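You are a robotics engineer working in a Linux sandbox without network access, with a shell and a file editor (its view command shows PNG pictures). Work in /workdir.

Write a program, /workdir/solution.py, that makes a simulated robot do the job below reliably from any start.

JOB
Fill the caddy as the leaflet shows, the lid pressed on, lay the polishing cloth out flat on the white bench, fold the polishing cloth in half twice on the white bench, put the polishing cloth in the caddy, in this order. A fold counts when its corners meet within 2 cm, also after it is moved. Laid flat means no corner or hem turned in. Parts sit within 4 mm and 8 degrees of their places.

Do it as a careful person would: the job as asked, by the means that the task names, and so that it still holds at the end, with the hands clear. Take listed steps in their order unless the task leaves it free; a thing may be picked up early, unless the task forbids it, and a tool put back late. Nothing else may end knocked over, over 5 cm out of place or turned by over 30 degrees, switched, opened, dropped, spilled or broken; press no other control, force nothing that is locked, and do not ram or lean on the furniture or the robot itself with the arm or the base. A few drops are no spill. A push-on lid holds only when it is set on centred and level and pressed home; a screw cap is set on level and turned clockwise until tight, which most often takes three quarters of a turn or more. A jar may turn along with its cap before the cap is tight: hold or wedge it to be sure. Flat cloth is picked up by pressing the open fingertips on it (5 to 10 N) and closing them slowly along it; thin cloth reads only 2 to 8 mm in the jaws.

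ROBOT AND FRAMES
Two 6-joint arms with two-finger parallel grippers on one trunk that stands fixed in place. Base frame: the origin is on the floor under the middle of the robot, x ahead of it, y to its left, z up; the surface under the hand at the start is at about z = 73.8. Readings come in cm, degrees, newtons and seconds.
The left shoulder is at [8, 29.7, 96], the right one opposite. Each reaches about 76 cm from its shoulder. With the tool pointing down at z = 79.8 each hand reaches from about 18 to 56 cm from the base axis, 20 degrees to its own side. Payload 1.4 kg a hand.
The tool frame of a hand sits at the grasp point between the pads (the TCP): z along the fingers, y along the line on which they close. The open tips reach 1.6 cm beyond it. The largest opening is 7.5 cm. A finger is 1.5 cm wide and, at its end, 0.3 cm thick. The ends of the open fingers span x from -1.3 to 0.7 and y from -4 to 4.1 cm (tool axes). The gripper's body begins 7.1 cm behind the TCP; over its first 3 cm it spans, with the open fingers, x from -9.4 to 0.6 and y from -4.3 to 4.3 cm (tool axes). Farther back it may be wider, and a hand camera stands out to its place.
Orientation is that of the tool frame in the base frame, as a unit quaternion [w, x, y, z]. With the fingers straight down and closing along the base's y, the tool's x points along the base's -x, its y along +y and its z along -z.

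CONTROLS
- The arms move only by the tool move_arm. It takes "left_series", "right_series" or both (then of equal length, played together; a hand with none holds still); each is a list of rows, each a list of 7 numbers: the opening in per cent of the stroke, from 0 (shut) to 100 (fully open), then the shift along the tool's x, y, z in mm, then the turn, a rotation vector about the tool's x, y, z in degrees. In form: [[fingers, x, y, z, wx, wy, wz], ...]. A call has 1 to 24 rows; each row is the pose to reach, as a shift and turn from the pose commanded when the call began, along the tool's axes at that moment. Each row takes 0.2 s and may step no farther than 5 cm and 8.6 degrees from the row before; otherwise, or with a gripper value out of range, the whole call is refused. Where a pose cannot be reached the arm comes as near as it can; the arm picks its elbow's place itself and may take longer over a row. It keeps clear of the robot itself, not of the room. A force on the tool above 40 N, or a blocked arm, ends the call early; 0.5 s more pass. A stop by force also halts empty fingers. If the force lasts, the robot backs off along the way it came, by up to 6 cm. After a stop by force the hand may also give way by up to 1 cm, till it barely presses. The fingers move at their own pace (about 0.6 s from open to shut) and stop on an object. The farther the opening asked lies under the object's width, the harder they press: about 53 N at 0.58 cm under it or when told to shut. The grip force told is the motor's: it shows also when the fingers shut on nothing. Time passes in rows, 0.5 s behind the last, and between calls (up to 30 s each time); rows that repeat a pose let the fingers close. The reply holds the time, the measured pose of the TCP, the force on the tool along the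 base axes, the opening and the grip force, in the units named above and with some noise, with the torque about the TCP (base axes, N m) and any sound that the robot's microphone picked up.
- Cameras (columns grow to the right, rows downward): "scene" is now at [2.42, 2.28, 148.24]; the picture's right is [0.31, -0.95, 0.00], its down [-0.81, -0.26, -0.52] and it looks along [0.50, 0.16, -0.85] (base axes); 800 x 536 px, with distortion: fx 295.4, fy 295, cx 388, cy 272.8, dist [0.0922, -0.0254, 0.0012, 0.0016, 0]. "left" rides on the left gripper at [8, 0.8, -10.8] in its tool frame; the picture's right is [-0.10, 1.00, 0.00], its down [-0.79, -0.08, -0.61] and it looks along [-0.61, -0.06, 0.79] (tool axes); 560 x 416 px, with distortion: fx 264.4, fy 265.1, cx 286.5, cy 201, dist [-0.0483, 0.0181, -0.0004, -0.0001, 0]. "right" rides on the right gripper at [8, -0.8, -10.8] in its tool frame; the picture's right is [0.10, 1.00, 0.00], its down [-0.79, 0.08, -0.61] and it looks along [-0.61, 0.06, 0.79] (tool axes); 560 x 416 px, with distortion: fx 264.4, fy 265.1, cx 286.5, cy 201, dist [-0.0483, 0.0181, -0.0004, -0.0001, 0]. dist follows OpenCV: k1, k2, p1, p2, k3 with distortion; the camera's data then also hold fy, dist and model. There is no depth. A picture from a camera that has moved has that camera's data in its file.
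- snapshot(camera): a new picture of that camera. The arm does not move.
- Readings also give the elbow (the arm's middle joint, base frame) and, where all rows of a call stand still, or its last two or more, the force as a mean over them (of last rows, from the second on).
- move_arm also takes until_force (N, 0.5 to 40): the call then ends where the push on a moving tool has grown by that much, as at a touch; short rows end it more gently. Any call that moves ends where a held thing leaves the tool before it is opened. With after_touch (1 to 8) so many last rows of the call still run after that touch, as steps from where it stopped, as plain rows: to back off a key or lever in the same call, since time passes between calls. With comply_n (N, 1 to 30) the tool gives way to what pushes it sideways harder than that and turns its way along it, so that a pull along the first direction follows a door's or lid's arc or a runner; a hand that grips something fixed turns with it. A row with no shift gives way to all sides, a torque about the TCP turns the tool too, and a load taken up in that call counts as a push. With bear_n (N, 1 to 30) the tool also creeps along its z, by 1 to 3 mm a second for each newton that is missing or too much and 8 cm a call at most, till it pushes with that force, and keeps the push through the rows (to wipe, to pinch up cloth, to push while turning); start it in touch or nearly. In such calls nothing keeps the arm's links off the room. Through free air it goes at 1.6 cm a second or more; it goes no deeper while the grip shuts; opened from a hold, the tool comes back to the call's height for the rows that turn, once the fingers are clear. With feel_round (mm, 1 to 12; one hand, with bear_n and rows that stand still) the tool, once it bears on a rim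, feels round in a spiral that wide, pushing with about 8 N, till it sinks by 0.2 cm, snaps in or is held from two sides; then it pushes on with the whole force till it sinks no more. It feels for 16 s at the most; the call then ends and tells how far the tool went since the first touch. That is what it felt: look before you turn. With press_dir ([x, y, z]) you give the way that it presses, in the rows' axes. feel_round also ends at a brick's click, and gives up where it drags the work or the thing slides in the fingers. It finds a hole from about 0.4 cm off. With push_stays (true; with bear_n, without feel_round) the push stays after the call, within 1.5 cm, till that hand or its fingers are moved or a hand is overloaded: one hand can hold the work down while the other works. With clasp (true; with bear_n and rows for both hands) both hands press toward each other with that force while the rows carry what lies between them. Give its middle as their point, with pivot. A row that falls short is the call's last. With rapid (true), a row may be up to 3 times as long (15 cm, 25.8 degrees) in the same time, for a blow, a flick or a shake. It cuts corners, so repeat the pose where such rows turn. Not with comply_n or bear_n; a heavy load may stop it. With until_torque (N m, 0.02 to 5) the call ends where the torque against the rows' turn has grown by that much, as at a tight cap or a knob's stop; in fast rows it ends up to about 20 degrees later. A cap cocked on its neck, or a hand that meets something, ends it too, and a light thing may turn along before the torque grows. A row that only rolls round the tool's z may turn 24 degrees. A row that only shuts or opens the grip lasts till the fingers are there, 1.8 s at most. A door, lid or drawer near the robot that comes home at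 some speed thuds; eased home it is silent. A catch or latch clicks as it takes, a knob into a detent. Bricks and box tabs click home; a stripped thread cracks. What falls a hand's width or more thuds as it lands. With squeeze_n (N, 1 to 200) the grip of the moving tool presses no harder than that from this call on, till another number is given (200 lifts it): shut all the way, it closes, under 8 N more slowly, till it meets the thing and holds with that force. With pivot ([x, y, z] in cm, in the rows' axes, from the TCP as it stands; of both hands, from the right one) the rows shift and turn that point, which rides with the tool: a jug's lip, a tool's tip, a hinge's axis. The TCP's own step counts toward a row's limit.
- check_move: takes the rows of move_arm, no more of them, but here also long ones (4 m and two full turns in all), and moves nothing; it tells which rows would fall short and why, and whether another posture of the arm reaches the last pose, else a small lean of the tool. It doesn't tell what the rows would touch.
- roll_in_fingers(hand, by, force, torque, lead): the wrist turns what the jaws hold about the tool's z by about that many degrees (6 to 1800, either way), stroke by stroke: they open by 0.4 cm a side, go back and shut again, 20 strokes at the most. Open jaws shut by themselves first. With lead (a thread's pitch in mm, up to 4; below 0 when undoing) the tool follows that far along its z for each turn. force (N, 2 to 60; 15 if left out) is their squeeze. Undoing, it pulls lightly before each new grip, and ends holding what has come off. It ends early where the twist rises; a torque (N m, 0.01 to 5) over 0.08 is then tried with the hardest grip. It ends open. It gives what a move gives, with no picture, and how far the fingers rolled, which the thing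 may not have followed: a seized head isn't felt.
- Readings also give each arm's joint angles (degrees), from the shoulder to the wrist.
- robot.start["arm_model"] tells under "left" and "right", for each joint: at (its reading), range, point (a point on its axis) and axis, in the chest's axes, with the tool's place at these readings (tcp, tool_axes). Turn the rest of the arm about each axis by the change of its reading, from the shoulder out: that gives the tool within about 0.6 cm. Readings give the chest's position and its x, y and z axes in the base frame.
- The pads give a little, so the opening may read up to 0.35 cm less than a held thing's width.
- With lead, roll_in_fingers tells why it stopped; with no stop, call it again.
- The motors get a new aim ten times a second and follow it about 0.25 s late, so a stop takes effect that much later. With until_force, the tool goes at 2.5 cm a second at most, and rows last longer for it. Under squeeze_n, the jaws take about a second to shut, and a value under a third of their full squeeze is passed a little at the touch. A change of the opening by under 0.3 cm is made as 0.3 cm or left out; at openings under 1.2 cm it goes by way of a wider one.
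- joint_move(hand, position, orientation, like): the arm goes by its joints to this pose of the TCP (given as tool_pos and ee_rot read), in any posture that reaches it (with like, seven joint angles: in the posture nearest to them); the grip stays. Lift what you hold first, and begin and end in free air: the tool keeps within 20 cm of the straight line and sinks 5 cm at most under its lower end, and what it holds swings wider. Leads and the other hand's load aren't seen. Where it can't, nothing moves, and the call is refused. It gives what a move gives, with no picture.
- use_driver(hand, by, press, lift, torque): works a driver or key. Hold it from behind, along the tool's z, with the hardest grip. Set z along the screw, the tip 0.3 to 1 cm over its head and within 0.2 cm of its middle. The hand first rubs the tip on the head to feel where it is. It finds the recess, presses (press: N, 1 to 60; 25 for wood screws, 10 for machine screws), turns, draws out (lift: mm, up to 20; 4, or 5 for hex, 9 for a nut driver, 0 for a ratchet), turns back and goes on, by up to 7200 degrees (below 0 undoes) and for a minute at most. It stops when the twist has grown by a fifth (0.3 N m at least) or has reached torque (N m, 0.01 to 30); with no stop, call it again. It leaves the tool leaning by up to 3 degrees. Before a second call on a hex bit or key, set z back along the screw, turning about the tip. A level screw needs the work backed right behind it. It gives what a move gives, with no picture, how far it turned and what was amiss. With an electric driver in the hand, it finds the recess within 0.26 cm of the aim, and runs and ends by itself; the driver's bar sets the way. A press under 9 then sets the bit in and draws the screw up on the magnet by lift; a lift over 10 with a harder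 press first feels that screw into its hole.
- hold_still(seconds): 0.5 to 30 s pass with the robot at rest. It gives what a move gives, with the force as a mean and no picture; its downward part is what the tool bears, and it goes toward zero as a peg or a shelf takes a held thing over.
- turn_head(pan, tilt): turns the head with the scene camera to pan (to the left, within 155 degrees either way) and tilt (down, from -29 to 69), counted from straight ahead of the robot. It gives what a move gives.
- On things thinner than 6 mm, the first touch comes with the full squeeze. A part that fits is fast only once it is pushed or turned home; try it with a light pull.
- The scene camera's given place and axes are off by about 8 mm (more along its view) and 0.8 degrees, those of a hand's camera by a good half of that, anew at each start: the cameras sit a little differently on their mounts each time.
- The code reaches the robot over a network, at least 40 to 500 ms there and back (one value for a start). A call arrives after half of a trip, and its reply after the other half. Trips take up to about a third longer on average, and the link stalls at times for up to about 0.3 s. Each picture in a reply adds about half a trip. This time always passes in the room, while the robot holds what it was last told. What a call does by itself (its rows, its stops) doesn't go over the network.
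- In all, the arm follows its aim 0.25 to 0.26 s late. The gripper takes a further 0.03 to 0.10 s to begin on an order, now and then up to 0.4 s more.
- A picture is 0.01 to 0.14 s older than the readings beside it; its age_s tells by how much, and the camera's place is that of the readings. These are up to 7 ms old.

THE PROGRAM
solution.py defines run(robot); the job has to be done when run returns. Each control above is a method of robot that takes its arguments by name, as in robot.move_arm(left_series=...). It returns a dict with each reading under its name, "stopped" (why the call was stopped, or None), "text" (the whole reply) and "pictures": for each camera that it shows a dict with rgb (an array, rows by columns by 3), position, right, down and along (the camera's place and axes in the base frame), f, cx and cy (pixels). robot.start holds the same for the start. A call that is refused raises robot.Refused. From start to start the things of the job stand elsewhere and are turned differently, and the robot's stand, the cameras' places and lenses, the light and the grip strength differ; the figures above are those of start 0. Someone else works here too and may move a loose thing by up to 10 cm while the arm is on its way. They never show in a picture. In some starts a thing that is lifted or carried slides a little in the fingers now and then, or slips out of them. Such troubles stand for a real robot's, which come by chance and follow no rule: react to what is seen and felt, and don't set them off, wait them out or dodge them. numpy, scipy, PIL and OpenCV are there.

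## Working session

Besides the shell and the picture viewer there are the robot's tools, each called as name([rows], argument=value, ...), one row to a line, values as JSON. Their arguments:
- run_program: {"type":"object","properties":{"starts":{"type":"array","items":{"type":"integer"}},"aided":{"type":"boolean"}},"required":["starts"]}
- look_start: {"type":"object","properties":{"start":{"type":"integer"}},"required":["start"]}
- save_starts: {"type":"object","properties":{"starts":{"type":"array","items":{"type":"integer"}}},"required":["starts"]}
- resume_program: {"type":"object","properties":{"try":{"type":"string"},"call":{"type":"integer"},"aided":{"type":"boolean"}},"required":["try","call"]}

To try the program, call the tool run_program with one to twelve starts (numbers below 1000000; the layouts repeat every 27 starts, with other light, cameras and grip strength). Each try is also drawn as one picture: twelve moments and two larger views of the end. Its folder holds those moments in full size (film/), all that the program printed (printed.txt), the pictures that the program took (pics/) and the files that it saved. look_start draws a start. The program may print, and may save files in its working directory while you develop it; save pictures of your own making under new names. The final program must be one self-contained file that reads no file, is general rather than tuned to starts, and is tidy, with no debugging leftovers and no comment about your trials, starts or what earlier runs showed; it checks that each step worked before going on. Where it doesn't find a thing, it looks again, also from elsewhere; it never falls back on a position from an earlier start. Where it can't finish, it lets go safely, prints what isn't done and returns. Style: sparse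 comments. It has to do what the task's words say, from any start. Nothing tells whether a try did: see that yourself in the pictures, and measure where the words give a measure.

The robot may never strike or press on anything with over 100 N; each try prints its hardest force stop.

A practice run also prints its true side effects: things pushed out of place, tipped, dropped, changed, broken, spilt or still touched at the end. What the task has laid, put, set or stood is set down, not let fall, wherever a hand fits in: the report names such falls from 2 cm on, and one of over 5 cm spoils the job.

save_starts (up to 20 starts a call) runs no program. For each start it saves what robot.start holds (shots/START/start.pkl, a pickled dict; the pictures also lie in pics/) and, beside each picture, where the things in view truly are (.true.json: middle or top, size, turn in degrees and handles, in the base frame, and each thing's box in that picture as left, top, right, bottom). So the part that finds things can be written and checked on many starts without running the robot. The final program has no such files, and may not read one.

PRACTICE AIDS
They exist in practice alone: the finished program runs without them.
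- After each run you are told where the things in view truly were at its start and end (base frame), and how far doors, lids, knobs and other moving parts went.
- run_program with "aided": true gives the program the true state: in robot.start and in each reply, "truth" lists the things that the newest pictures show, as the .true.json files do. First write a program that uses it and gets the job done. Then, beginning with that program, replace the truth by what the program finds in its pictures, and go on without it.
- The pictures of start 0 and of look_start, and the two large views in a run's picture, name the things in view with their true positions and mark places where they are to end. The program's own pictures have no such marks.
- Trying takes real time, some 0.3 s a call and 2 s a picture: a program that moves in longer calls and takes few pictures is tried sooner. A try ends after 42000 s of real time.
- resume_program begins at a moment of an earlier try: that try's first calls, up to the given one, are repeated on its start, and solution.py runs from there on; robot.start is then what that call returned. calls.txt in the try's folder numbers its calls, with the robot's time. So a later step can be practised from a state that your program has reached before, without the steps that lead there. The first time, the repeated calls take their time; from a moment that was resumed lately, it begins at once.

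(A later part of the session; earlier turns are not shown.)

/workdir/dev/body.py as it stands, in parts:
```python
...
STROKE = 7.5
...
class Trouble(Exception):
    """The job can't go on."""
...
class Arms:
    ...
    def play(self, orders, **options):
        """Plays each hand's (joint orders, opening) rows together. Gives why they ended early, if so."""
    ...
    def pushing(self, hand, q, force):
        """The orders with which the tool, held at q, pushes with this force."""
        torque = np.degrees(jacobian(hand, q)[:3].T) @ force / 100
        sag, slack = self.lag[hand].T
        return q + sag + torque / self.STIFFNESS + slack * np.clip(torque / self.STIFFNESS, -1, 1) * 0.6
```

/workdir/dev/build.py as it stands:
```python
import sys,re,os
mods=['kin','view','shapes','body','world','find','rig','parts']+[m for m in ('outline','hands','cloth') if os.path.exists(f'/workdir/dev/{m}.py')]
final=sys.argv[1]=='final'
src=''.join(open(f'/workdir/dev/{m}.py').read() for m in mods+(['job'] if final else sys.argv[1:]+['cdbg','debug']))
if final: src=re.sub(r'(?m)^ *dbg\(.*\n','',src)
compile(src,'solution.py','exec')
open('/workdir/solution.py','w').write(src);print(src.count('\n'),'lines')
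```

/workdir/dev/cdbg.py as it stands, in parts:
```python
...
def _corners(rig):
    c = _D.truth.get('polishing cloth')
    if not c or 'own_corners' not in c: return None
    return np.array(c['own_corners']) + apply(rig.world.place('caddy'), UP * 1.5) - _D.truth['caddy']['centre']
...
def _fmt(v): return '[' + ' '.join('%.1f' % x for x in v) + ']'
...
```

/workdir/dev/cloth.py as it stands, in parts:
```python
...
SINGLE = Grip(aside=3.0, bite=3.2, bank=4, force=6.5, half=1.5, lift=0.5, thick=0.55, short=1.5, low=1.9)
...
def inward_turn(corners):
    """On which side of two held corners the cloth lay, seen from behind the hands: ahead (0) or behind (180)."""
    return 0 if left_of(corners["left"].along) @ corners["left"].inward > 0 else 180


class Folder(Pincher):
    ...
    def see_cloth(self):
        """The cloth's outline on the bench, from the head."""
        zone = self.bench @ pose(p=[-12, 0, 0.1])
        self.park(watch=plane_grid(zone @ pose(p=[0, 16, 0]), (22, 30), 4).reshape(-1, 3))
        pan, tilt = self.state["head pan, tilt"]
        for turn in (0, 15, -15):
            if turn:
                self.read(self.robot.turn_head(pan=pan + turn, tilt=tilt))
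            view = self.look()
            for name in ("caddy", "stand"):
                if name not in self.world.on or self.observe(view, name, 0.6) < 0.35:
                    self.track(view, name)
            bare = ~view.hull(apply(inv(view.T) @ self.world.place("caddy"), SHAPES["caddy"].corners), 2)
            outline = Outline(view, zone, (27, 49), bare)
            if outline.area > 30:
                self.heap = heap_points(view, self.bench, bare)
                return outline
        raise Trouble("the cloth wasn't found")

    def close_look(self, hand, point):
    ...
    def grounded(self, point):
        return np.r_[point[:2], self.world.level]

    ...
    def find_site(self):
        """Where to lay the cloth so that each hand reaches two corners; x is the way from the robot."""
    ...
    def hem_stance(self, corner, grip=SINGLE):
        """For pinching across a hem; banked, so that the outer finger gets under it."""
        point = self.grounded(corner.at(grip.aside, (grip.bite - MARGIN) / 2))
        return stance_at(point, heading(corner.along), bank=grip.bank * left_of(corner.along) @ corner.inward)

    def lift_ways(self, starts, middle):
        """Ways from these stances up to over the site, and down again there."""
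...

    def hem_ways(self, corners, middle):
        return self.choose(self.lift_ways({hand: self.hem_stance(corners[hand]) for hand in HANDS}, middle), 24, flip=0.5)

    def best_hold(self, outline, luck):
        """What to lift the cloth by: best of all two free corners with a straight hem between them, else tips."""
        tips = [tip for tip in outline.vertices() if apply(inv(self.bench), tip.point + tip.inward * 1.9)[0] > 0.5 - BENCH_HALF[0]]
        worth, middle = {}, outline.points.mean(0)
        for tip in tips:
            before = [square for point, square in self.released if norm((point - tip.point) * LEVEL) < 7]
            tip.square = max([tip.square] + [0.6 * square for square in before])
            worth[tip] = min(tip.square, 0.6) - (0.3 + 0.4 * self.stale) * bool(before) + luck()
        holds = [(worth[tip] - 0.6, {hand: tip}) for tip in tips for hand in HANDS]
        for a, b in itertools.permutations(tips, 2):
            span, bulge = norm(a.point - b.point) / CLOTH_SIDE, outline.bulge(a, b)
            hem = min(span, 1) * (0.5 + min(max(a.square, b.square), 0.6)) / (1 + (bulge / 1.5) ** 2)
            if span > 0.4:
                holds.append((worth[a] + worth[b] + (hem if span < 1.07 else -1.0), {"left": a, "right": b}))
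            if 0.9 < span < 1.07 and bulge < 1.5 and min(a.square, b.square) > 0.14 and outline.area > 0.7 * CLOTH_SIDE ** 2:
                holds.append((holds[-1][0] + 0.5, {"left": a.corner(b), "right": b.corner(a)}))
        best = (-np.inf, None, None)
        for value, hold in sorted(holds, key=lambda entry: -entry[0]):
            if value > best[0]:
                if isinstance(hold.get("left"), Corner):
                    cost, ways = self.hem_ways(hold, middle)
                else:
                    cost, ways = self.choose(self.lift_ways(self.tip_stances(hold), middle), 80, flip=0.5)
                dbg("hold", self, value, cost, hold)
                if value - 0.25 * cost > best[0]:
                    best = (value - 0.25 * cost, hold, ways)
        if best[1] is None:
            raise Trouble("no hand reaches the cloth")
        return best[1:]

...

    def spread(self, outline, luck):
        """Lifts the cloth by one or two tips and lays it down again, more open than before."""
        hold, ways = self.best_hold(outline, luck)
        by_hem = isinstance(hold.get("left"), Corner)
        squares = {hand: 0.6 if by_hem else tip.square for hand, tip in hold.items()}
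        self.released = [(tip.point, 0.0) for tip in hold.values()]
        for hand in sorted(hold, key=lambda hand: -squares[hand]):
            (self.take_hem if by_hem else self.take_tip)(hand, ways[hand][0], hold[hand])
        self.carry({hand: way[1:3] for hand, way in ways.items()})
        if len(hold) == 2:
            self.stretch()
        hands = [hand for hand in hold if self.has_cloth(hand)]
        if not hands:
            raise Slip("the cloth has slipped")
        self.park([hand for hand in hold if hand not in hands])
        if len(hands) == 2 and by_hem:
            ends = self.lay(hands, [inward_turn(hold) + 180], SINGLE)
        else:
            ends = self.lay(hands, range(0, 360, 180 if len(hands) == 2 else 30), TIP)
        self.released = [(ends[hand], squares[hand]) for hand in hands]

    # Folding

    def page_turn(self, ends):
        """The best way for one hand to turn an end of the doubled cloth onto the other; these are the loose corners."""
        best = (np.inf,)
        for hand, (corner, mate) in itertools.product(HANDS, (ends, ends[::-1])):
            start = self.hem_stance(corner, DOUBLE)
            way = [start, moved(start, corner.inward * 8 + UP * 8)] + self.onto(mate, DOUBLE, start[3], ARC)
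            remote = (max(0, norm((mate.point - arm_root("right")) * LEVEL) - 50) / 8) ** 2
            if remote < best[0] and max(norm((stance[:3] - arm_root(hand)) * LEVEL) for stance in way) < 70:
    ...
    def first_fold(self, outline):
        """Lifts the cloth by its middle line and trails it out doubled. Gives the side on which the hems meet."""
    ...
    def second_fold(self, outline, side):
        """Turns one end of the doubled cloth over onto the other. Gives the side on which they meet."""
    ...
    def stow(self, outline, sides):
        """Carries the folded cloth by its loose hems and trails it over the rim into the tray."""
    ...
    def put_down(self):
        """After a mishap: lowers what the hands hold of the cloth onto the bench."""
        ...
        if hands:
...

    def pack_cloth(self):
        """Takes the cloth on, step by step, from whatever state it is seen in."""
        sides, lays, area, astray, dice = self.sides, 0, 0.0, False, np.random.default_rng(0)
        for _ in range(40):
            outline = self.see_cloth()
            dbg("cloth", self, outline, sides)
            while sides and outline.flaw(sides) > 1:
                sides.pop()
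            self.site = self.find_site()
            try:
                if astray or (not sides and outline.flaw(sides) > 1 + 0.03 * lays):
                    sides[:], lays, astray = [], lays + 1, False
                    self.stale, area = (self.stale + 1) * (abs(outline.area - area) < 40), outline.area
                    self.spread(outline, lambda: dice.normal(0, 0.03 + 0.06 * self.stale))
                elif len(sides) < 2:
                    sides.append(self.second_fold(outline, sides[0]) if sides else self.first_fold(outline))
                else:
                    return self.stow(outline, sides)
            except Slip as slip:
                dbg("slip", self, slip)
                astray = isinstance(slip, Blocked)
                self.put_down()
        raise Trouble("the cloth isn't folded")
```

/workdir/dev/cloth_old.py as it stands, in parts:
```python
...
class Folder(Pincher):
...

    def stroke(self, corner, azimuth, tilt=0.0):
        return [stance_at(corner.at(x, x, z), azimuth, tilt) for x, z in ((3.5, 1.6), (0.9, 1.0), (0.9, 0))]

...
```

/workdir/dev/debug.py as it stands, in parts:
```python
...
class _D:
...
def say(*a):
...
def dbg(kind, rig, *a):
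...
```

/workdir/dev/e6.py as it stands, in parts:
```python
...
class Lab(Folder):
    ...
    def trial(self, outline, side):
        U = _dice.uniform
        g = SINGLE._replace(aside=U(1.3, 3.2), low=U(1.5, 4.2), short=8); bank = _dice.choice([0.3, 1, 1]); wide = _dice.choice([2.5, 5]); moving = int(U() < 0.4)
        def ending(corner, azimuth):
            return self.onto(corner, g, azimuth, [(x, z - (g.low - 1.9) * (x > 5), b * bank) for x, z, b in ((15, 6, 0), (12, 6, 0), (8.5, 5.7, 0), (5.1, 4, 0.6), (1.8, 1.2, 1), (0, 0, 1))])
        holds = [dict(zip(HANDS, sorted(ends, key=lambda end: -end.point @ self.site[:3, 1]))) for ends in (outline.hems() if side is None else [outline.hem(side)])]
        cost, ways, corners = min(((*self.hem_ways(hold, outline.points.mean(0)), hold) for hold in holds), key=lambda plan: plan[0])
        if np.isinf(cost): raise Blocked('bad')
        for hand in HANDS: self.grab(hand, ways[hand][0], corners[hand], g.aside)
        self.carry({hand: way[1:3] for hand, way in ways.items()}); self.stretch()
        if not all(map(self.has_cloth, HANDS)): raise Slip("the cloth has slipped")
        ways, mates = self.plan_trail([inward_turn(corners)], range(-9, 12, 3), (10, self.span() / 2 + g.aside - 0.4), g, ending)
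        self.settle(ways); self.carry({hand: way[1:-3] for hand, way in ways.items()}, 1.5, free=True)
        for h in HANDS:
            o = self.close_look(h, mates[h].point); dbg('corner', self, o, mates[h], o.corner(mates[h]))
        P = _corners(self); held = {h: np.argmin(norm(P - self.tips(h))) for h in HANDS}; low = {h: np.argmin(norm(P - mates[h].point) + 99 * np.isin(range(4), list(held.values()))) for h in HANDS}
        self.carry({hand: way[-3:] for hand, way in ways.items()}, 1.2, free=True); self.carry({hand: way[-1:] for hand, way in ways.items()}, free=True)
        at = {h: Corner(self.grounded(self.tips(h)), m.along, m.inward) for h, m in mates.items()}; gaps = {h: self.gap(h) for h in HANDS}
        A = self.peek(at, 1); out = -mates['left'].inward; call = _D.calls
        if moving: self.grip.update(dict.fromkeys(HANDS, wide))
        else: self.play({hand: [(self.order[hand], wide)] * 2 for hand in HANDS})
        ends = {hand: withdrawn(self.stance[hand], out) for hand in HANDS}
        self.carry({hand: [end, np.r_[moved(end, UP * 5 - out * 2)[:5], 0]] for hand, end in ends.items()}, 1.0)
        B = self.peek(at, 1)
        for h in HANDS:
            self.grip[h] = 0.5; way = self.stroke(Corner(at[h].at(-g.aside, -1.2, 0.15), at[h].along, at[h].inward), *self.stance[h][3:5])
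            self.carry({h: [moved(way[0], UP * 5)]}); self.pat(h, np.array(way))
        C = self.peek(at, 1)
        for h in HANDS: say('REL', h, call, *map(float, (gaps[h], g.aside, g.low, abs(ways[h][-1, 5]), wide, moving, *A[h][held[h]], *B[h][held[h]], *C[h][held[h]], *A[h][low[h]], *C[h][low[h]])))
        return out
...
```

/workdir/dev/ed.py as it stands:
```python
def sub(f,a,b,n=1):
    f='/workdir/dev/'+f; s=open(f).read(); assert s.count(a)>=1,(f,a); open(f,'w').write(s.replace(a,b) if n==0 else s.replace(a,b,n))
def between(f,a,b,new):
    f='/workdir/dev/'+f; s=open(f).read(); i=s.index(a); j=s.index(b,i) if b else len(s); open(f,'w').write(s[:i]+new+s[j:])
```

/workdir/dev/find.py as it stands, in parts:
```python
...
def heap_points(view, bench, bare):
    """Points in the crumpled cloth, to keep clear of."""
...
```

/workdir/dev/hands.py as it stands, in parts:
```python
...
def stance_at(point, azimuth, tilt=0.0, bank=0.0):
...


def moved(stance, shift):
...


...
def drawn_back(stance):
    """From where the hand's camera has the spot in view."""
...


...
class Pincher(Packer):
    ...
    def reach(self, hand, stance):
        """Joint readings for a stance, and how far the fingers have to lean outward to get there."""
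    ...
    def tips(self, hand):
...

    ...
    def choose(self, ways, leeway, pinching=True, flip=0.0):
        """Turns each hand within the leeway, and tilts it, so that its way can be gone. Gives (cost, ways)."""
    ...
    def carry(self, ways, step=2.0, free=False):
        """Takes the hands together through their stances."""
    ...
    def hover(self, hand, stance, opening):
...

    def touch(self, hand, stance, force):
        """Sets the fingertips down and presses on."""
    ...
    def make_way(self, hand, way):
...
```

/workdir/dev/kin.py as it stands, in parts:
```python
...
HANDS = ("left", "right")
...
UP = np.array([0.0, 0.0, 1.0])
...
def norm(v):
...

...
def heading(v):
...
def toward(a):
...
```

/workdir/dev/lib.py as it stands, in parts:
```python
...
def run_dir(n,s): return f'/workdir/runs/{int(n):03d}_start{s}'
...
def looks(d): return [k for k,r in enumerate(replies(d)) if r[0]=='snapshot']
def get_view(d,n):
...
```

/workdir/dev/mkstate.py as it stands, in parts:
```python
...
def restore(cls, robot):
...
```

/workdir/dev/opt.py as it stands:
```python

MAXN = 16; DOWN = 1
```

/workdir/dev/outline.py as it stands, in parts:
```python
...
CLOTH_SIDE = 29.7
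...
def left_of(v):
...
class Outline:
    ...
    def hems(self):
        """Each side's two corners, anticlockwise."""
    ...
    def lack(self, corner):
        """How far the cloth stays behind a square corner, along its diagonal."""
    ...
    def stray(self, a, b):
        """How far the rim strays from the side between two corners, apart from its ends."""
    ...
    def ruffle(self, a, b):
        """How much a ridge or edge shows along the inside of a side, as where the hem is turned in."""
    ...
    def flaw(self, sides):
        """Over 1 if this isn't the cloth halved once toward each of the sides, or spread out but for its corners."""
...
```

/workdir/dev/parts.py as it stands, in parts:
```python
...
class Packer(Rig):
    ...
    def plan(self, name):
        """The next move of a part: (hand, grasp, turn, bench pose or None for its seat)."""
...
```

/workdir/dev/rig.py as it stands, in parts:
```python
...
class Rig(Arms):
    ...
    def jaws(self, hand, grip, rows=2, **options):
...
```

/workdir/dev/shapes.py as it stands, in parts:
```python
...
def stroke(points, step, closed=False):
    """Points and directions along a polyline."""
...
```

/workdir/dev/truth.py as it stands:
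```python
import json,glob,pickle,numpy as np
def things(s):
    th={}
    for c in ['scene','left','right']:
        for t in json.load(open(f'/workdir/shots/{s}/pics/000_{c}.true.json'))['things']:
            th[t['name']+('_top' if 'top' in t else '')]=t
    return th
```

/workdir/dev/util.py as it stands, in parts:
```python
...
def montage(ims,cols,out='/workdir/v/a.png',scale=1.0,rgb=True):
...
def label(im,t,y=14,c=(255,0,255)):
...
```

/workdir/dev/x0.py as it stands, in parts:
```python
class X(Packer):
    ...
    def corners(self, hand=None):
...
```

```bash
cd /workdir/dev && python - <<'E'
from ed import *
between('cloth.py','            if 0.9 < span < 1.07 and bulge','        best = (-np.inf, None, None)','''        hems = outline.hems() if outline.area > 0.7 * CLOTH_SIDE ** 2 else []
        for a, b in hems:
            lacks = outline.lack(a), outline.lack(b)
            if 0.92 < norm(a.point - b.point) / CLOTH_SIDE < 1.07 and outline.stray(a, b) < 1.0 and max(lacks) < 3.6:
                value = 4.2 - outline.ruffle(a, b) / min(outline.ruffle(*ends) for ends in hems) - 0.12 * sum(lacks) + luck()
                holds += [(value, dict(zip(HANDS, ends))) for ends in ((a, b), (b, a))]
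''')
between('cloth.py','    def hem_ways(self','    def best_hold','''    def hem_ways(self, outline, corners):
        """For lifting the cloth by a hem, clear of any corner that is turned in."""
        starts = {hand: self.hem_stance(corner, SINGLE._replace(aside=max(SINGLE.aside, 1.4 * outline.lack(corner) + 2.2)))
                  for hand, corner in corners.items()}
        return self.choose(self.lift_ways(starts, outline.points.mean(0)), 24, flip=0.5)

''')
sub('cloth.py','self.hem_ways(hold, middle)','self.hem_ways(outline, hold)')
sub('cloth.py','best of all two free corners with a straight hem between them, else tips','best of all a straight, smooth hem, else tips')
sub('cloth.py','def spread(self, outline, luck):','def spread(self, outline, luck, turn_over):')
sub('cloth.py','[inward_turn(hold) + 180]','[inward_turn(hold) + 180 * (not turn_over)]')
sub('cloth.py','''    # Folding
''','''    def stroke(self, hand, stance, outward):
        """Opens the jaws on the cloth: one finger pins it, while the other skims outward over it."""
        self.touch(hand, stance, 6)
        self.play({hand: [(self.pushing(hand, self.reach(hand, moved(self.stance[hand], outward * 0.6 * gap))[0], -UP * 6), gap)
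                          for gap in np.linspace(self.grip[hand], STROKE, 12)[1:]]})
        self.stance[hand] = moved(stance, outward * 0.6 * STROKE)
        self.carry({hand: [moved(self.stance[hand], UP * 4), drawn_back(stance)]})

    def smooth(self, corner):
        """Looks closely at a corner and strokes it open if need be. Gives whether it lies open."""
        start = stance_at(self.grounded(corner.point + corner.diagonal * 5), heading(corner.diagonal) + 90)
        cost, ways = min((self.choose({hand: [start]}, 28, flip=0.5) for hand in HANDS), key=lambda plan: plan[0])
        dbg("lay", self, cost, ways)
        if not ways:
            return None
        (hand, (start,)), = ways.items()
        start[5] = -3 * np.sign(left_of(toward(start[3])) @ corner.diagonal)
        self.make_way(hand, [start])
        self.hover(hand, start, 0.5)
        for stroked in (False, True):
            outline = self.close_look(hand, corner.point)
            found = outline.corner(corner)
            dbg("corner", self, outline, corner, found); dbg("lack", self, found and float(outline.lack(found)))
            if not found:
                return None
            if stroked or outline.lack(found) < 0.9:
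                return outline.lack(found) < 1.35
            start[:3] = self.grounded(found.point + found.diagonal * np.clip(2 * outline.lack(found) + 1.5, 4.5, STROKE))
            self.stroke(hand, start, np.sign(start[5]) * left_of(toward(start[3])))
            self.jaws(hand, 0.5)

    def corners_open(self, outline):
        seen = [(self.smooth(corner), outline.lack(corner) < 1.2) for corner, _ in outline.hems()]
        return all(afar if close is None else close for close, afar in seen)

    # Folding
''')
between('cloth.py','    def pack_cloth(self):',None,'''    def lay_flat(self, outline, anew):
        """Lifts and lays the cloth till it lies flat with no corner or hem turned in. Gives its outline."""
        area, dice = 0.0, np.random.default_rng(0)
        for lays in range(20):
            square = outline.flaw([]) < 1 + 0.03 * lays and (lays or not anew)
            if square:
                flat = self.corners_open(outline)
                outline = self.see_cloth()
                if flat:
                    return outline
            self.stale, area = (self.stale + 1) * (abs(outline.area - area) < 40), outline.area
            try:
                self.spread(outline, lambda: dice.normal(0, 0.03 + 0.06 * self.stale), square)
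            except Slip as slip:
                dbg("slip", self, slip)
                self.put_down()
            outline = self.see_cloth()
        raise Trouble("the cloth doesn't lie flat")

    def pack_cloth(self):
        """Takes the cloth on, step by step, from whatever state it is seen in."""
        sides, astray = self.sides, False
        for _ in range(20):
            outline = self.see_cloth()
            while sides and (astray or outline.flaw(sides) > 1):
                sides.pop()
            try:
                if not sides:
                    sides.append(self.first_fold(self.lay_flat(outline, astray)))
                elif len(sides) == 1:
                    sides.append(self.second_fold(outline, sides[0]))
                else:
                    return self.stow(outline, sides)
                astray = False
            except Slip as slip:
                dbg("slip", self, slip)
                astray = isinstance(slip, Blocked)
                self.put_down()
        raise Trouble("the cloth isn't folded")
''')
sub('cloth.py','''                self.heap = heap_points(view, self.bench, bare)
                return outline''','''                self.heap, self.site = heap_points(view, self.bench, bare), self.find_site()
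                dbg("cloth", self, outline, self.sides)
                return outline''')
E
grep -n "def stroke" *.py | head -3; python - <<'E'
from ed import *
sub('cloth.py','def stroke(self','def skim(self');sub('cloth.py','self.stroke(','self.skim(')
E
cat >> cdbg.py <<'E'
def dbg_lack(rig, lack):
    P = _corners(rig); say('  lack', lack, *(['D %.1f/%.1f z' % (norm((P[0] - P[2])[:2]), norm((P[1] - P[3])[:2])), _fmt(P[:, 2] - rig.world.level), np.argmin(norm(P - rig.tips(_D.view.hand)))] if P is not None else []))
E
cat > c6.py <<'E'

def run(robot):
    rig = restore(Folder, robot); rig.sides = []; rig.stale = 0; rig.creased = np.zeros(3)
    rig.lay_flat(rig.see_cloth(), False)
MAXN = 7; DOWN = 1
E
python mkstate.py 66:8:s18 && python build.py state c6
```

```text
cloth.py:283:    def stroke(self, hand, stance, outward):
cloth_old.py:270:    def stroke(self, corner, azimuth, tilt=0.0):
shapes.py:5:def stroke(points, step, closed=False):
2776 lines
```

resume_program(try="066_start8", call=366, aided=true)

```text
start 8: the program ran to its end; ended at 1453 s after 248 calls; force stops 0; side effects: none; picture: runs/069_start8/film.png
truly, at the start (base frame, cm): caddy middle [43.3, -35.8, 74.5], turned 95.0 degrees; beeswax tin middle [40.4, -9.2, 75.2], turned -154.0 degrees; round wax brush middle [62.6, -11.0, 78.5], turned -18.0 degrees; small oil flask middle [43.5, -20.6, 77.2], turned 171.0 degrees; cork block middle [62.1, 7.3, 75.4], turned 7.0 degrees; tin lid middle [54.2, 1.4, 73.6], turned 74.0 degrees; polishing cloth middle [45.7, 29.8, 75.1], its own corners [[49.3, 26.7, 73.1], [53.8, 34.4, 76.2], [46.0, 34.9, 74.2], [32.7, 26.7, 73.1]], 24% lying open; white bench top [60.1, -1.3, 73.0], turned -88.0 degrees; caddy top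 [47.2, -35.4, 73.6], turned 95.0 degrees; brush stand middle [53.6, -14.5, 74.2], turned -88.0 degrees
truly, at the end (base frame, cm): caddy middle [43.3, -35.8, 74.5], turned 95.0 degrees; beeswax tin middle [40.4, -9.2, 75.2], turned -154.0 degrees; round wax brush middle [62.6, -11.0, 78.5], turned -18.0 degrees; small oil flask middle [43.5, -20.6, 77.2], turned 171.0 degrees; cork block middle [63.7, 7.3, 75.4], turned 13.0 degrees; tin lid middle [54.2, 1.4, 73.6], turned 74.0 degrees; polishing cloth middle [40.6, 22.5, 73.2], its own corners [[26.3, 8.0, 73.2], [26.3, 36.9, 74.0], [55.4, 37.0, 73.1], [54.9, 9.2, 73.1]], 97% lying open; white bench top [60.1, -1.3, 73.0], turned -88.0 degrees; caddy top [47.2, -35.4, 73.6], turned 95.0 degrees
KeyError: 'enough'
a96 a97 a62 91:the right hand didn't get to the cloth a61 a86 a96 a95 a97 real 1169s
```

```bash
cd /workdir/dev; ./tl 69 8 | cut -c1-150; python sh.py 8 0.42 69:8:c
```

```text
3 CLOTH 0 area 0.96 flaw 0.61 [-0.4 -0.8 -0.7 -0.4] 2.20 0.20 open 0.97 [0.5 1.5 0.4 0.1] 
3 lay 0.00 r [5 31]>[5 31] roll 76>76 tilt 0 bank 0 lean 0
5 lack 0.28 D 41.4/33.9 z [0.5 1.5 0.4 0.1] 0
5 lay 0.50 l [27 31]>[27 31] roll 65>65 tilt 0 bank 0 lean 0
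9 lack 1.29 D 41.4/33.9 z [0.5 1.5 0.4 0.1] 3
16 lack None D 41.4/34.2 z [0.5 1.4 0.4 0.1] 3
16 lay 0.07 l [27 9]>[27 9] roll -52>-52 tilt -12 bank 0 lean 0
18 lack -0.11 D 41.4/34.2 z [0.5 1.4 0.4 0.1] 2
18 lay 1.10 l [5 9]>[5 9] roll 45>45 tilt 35 bank 0 lean 0
20 lack 2.01 D 41.4/34.2 z [0.5 1.4 0.4 0.1] 1
26 ! {'left': "row 11 (row 11: the arm would meet the robot's body; short by 0.6 cm and 0.0 degrees)"}
29 lack 3.22 D 41.1/35.8 z [0.5 2.5 0.4 0.1] 1
34 CLOTH 0 area 0.97 flaw 0.72 [-0.2 -0.5 -0.9 -0.3] 2.20 0.20 open 0.98 [0.5 2.5 0.4 0.1] 
45 pinch left 1.3/0 0.21 [-87. -12. 0.]
56 pinch right 1.5/1 0.19 [93. 46. 0.]
59 lay 5.75 l [-2 13]>[31 13] roll -96>-92 tilt 0 bank -50 lean 42 r [-2 34]>[31 34] roll 37>64 tilt 35 bank 30 lean 52
68 CLOTH 0 area 0.62 flaw 10.60 open 0.60 
75 ! {'stopped': 'stopped in row 5 (left hand): the held thing left the tool; the commanded pose is now the measure
78 pinch left 1.1/0 0.34 [19. 0. -3.]
83 ! {'right': "row 7 (row 7: the arm would meet the robot's body; short by 2.2 cm and 3.0 degrees)"}
90 ! {'right': "row 6 (row 6: the arm would meet the robot's body; short by 0.4 cm and 1.0 degrees)"}
91 SLIP the right hand didn't get to the cloth
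102 CLOTH 0 area 0.61 flaw 9.56 open 0.62 
110 ! {'stopped': 'stopped in row 1 (left hand): the held thing left the tool; the commanded pose is now the measure
113 pinch left 1.5/5 0.27 [-82. -12. -2.]
125 pinch right 1.1/1 0.29 [58. 35. 4.]
129 lay -4.58 l [44 7]>[4 7] roll -77>-89 tilt -35 bank 0 lean 0 r [44 34]>[4 34] roll 58>31 tilt 46 bank 0 lean 0
139 CLOTH 0 area 0.86 flaw 3.38 open 0.88 
149 pinch left 1.5/0 0.29 [93. 24. -0.]
159 pinch right 1.5/1 0.19 [81. 46. 0.]
163 lay 4.76 l [-6 11]>[31 11] roll 63>74 tilt 12 bank 50 lean 41 r [-6 35]>[31 35] roll 33>65 tilt 24 bank 30 lean 52
172 CLOTH 0 area 0.96 flaw 1.43 [-0.1 -0.5 -1.9 -0.3] 1.60 0.20 open 0.97 [0.6 2.1 0.1 0.1] 
182 pinch left 1.4/1 0.27 [-88. -12. 0.]
192 pinch right 1.3/1 0.27 [80. 46. 0.]
196 lay 6.69 l [-2 12]>[31 12] roll -87>-81 tilt -12 bank -50 lean 44 r [-2 35]>[31 35] roll 37>64 tilt 35 bank 30 lean 51
204 CLOTH 0 area 0.95 flaw 1.30 [-0.3 -0.8 -1.7 -0.2] 1.30 0.60 open 0.95 [0.6 2.1 0.1 0.1] 
214 pinch left 1.4/2 1.03 [-86. -12. 0.]
225 pinch left 1.4/0 0.23 [-86. -12. 0.]
235 pinch right 1.5/0 0.25 [94. 35. 0.]
239 lay 5.36 l [44 11]>[4 11] roll -93>-99 tilt -12 bank 15 lean 0 r [44 36]>[4 36] roll 59>32 tilt 35 bank -15 lean 0
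248 CLOTH 0 area 0.97 flaw 0.86 [-0.6 -0.6 -1.1 -0.] 1.30 0.50 open 0.97 [0.2 1. 0.1 0.1] 
248 Traceback (most recent call last):
KeyError:
```

View /workdir/v/a.png

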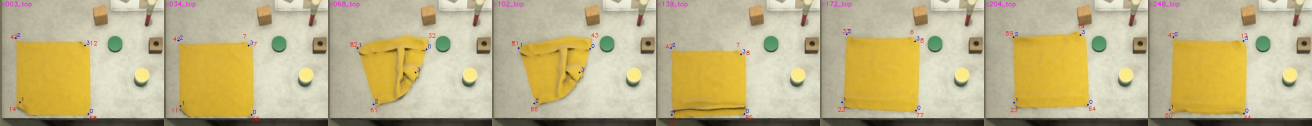

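```bash
cd /workdir/dev && python - <<'E'
from lib import *
d=run_dir(69,8)
ims=[]
for n in looks(d):
    if n<60:
        v=get_view(d,n)
        if v.hand: ims.append(label(v.rgb[20:280,110:450].copy(),str(n)))
print(len(ims));montage(ims[:8],4,scale=1.0)
E
./lg 69 8 9 29 ' obs \|route' 120; ./lg 69 8 57 68 ' obs \|route' 150
```

```text
8
9 858s corner [-0.1 -0.4] seen-true [-1.9 -1.8 0. ]
9 858s lack 1.29 D 41.4/33.9 z [0.5 1.5 0.4 0.1] 3
10 860s follow l n5 [-0.07 0.29 -0.14 0.05 0.25 -0.22] 
10 860s touch left [-0.04 0.02 -0.2 ]
11 862s follow l n3 [ 0.24 0.08 -0.17 0.35 -0.23 -0.07] 
12 863s touch left [-0.08 0.15 -0.02]
14 868s follow l n6 [-0.01 0.44 0.75 -0.29 -0.17 -0.16] 
16 874s corner None seen-true 
16 874s lack None D 41.4/34.2 z [0.5 1.4 0.4 0.1] 3
16 874s lay 0.07 l [27 9]>[27 9] roll -52>-52 tilt -12 bank 0 lean 0
17 879s follow l n18 [-0.06 0.52 -0.55 0.4 -0.4 -0.22] 
18 879s corner [-1.1 0.2] seen-true [ 0. 0.4 -0.3]
18 879s lack -0.11 D 41.4/34.2 z [0.5 1.4 0.4 0.1] 2
18 879s lay 1.10 l [5 9]>[5 9] roll 45>45 tilt 35 bank 0 lean 0
19 884s follow l n20 [ 0.17 -0.38 0.5 -0.81 -0.22 0.17] 
20 884s corner [0.3 0.4] seen-true [-1.9 -4.2 -1.3]
20 884s lack 2.01 D 41.4/34.2 z [0.5 1.4 0.4 0.1] 1
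21 886s follow l n6 [ 0.07 0.09 0.25 0.57 0.43 -0.24] 
21 886s touch left [-0.48 0.16 -0.1 ]
22 887s follow l n1 [-0.32 0.45 -0.8 0.05 0.48 -0.22] 
23 888s follow l n3 [ 0.06 -0.15 0.47 0.18 -0.22 0.46] 
25 891s touch left [-0.95 -0.19 -0.61]
26 894s ! {'left': "row 11 (row 11: the arm would meet the robot's body; short by 0.6 cm and 0.0 degrees)"}
27 895s follow l n7 [ 15.89 12.71 11.95 -33.46 -5.1 18.22] short: row 1 (row 1: the arm would meet the robot's 
29 901s corner [ 0. -1.3] seen-true [-28.2 -1.5 -0.4]
29 901s lack 3.22 D 41.1/35.8 z [0.5 2.5 0.4 0.1] 1
57 972s follow l n20 [-0.22 -0.19 -0.58 -0.15 -1.5 -0.04] r n20 [ 0.81 -0.37 0.37 -1.11 0.33 -0.02] 
58 974s follow l n1 [-0.55 0.12 -0.63 -0.55 -1.67 0.19] r n1 [ 1.08 -0.28 0.67 -2.37 1.43 -0.04] 
58 974s stretch 22.64 20.48
59 974s follow l n1 [ 0.02 -0.29 -0.52 -0.3 -1.68 0.2 ] r n1 [ 0.49 -0.21 0.37 -1.59 0.7 0.23] 
59 974s lay 5.75 l [-2 13]>[31 13] roll -96>-92 tilt 0 bank -50 lean 42 r [-2 34]>[31 34] roll 37>64 tilt 35 bank 30 lean 52
60 994s follow l n18 [ 0.2 -0.91 -0.76 -0.19 -1.39 0.32] r n18 [ 0.31 -0.52 0.64 -1.96 0.09 0.14] 
62 1003s follow l n23 [-0.58 0.25 0.09 -0.07 -1.54 -0.41] r n23 [ 1.05 -0.85 0.61 -0.64 0.89 -0.21] 
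64 1008s follow l n11 [ 0.33 0.99 -0.72 0.52 0.93 0.35] r n11 [-0.17 0.92 -1.68 1.43 -0.06 0.03] 
66 1016s follow l n29 [ 0.3 0.15 0.41 -0.42 0.24 0.42] 
67 1020s follow r n21 [ 0.61 -0.59 0. 0.88 -1.01 0.3 ] 
68 1020s CLOTH 0 area 0.62 flaw 10.60 open 0.60 
68 1020s hold 1.75 1.71 l [28.2 10.9] 0.82 r [ 5. 18.] 0.61
68 1020s hold 1.74 inf l [ 5. 18.] 0.61 r [28.2 10.9] 0.82
```

View /workdir/v/a.png

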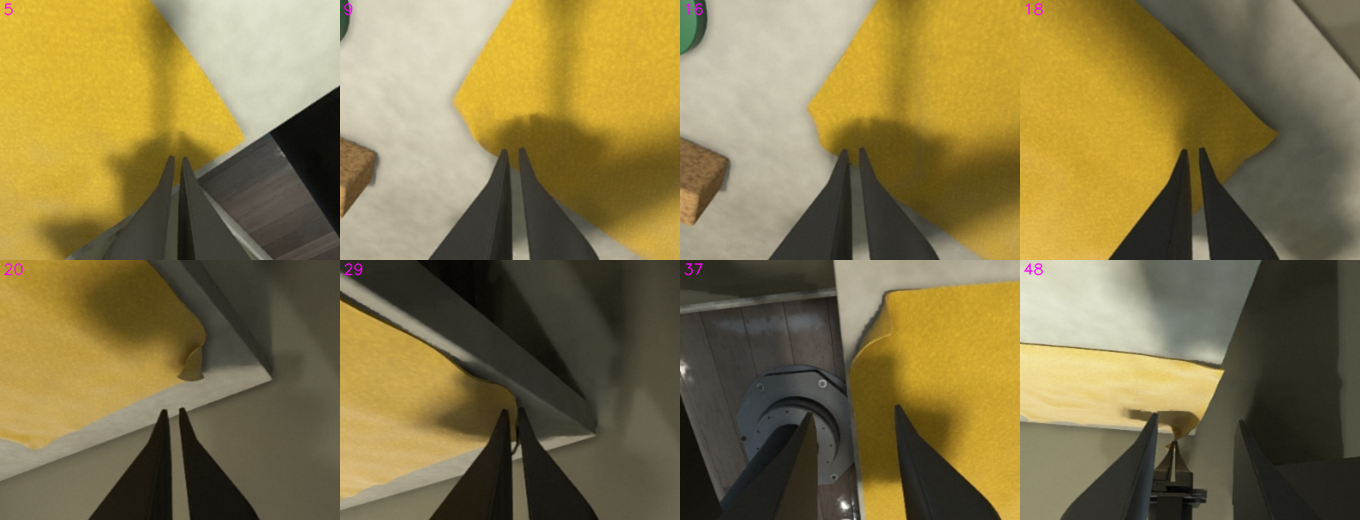

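```bash
cd /workdir/dev && printf '\nMAXN = 20; DOWN = 1; LIMIT = 7000\n' > opt.py && python build.py job opt
```

```text
2787 lines
```

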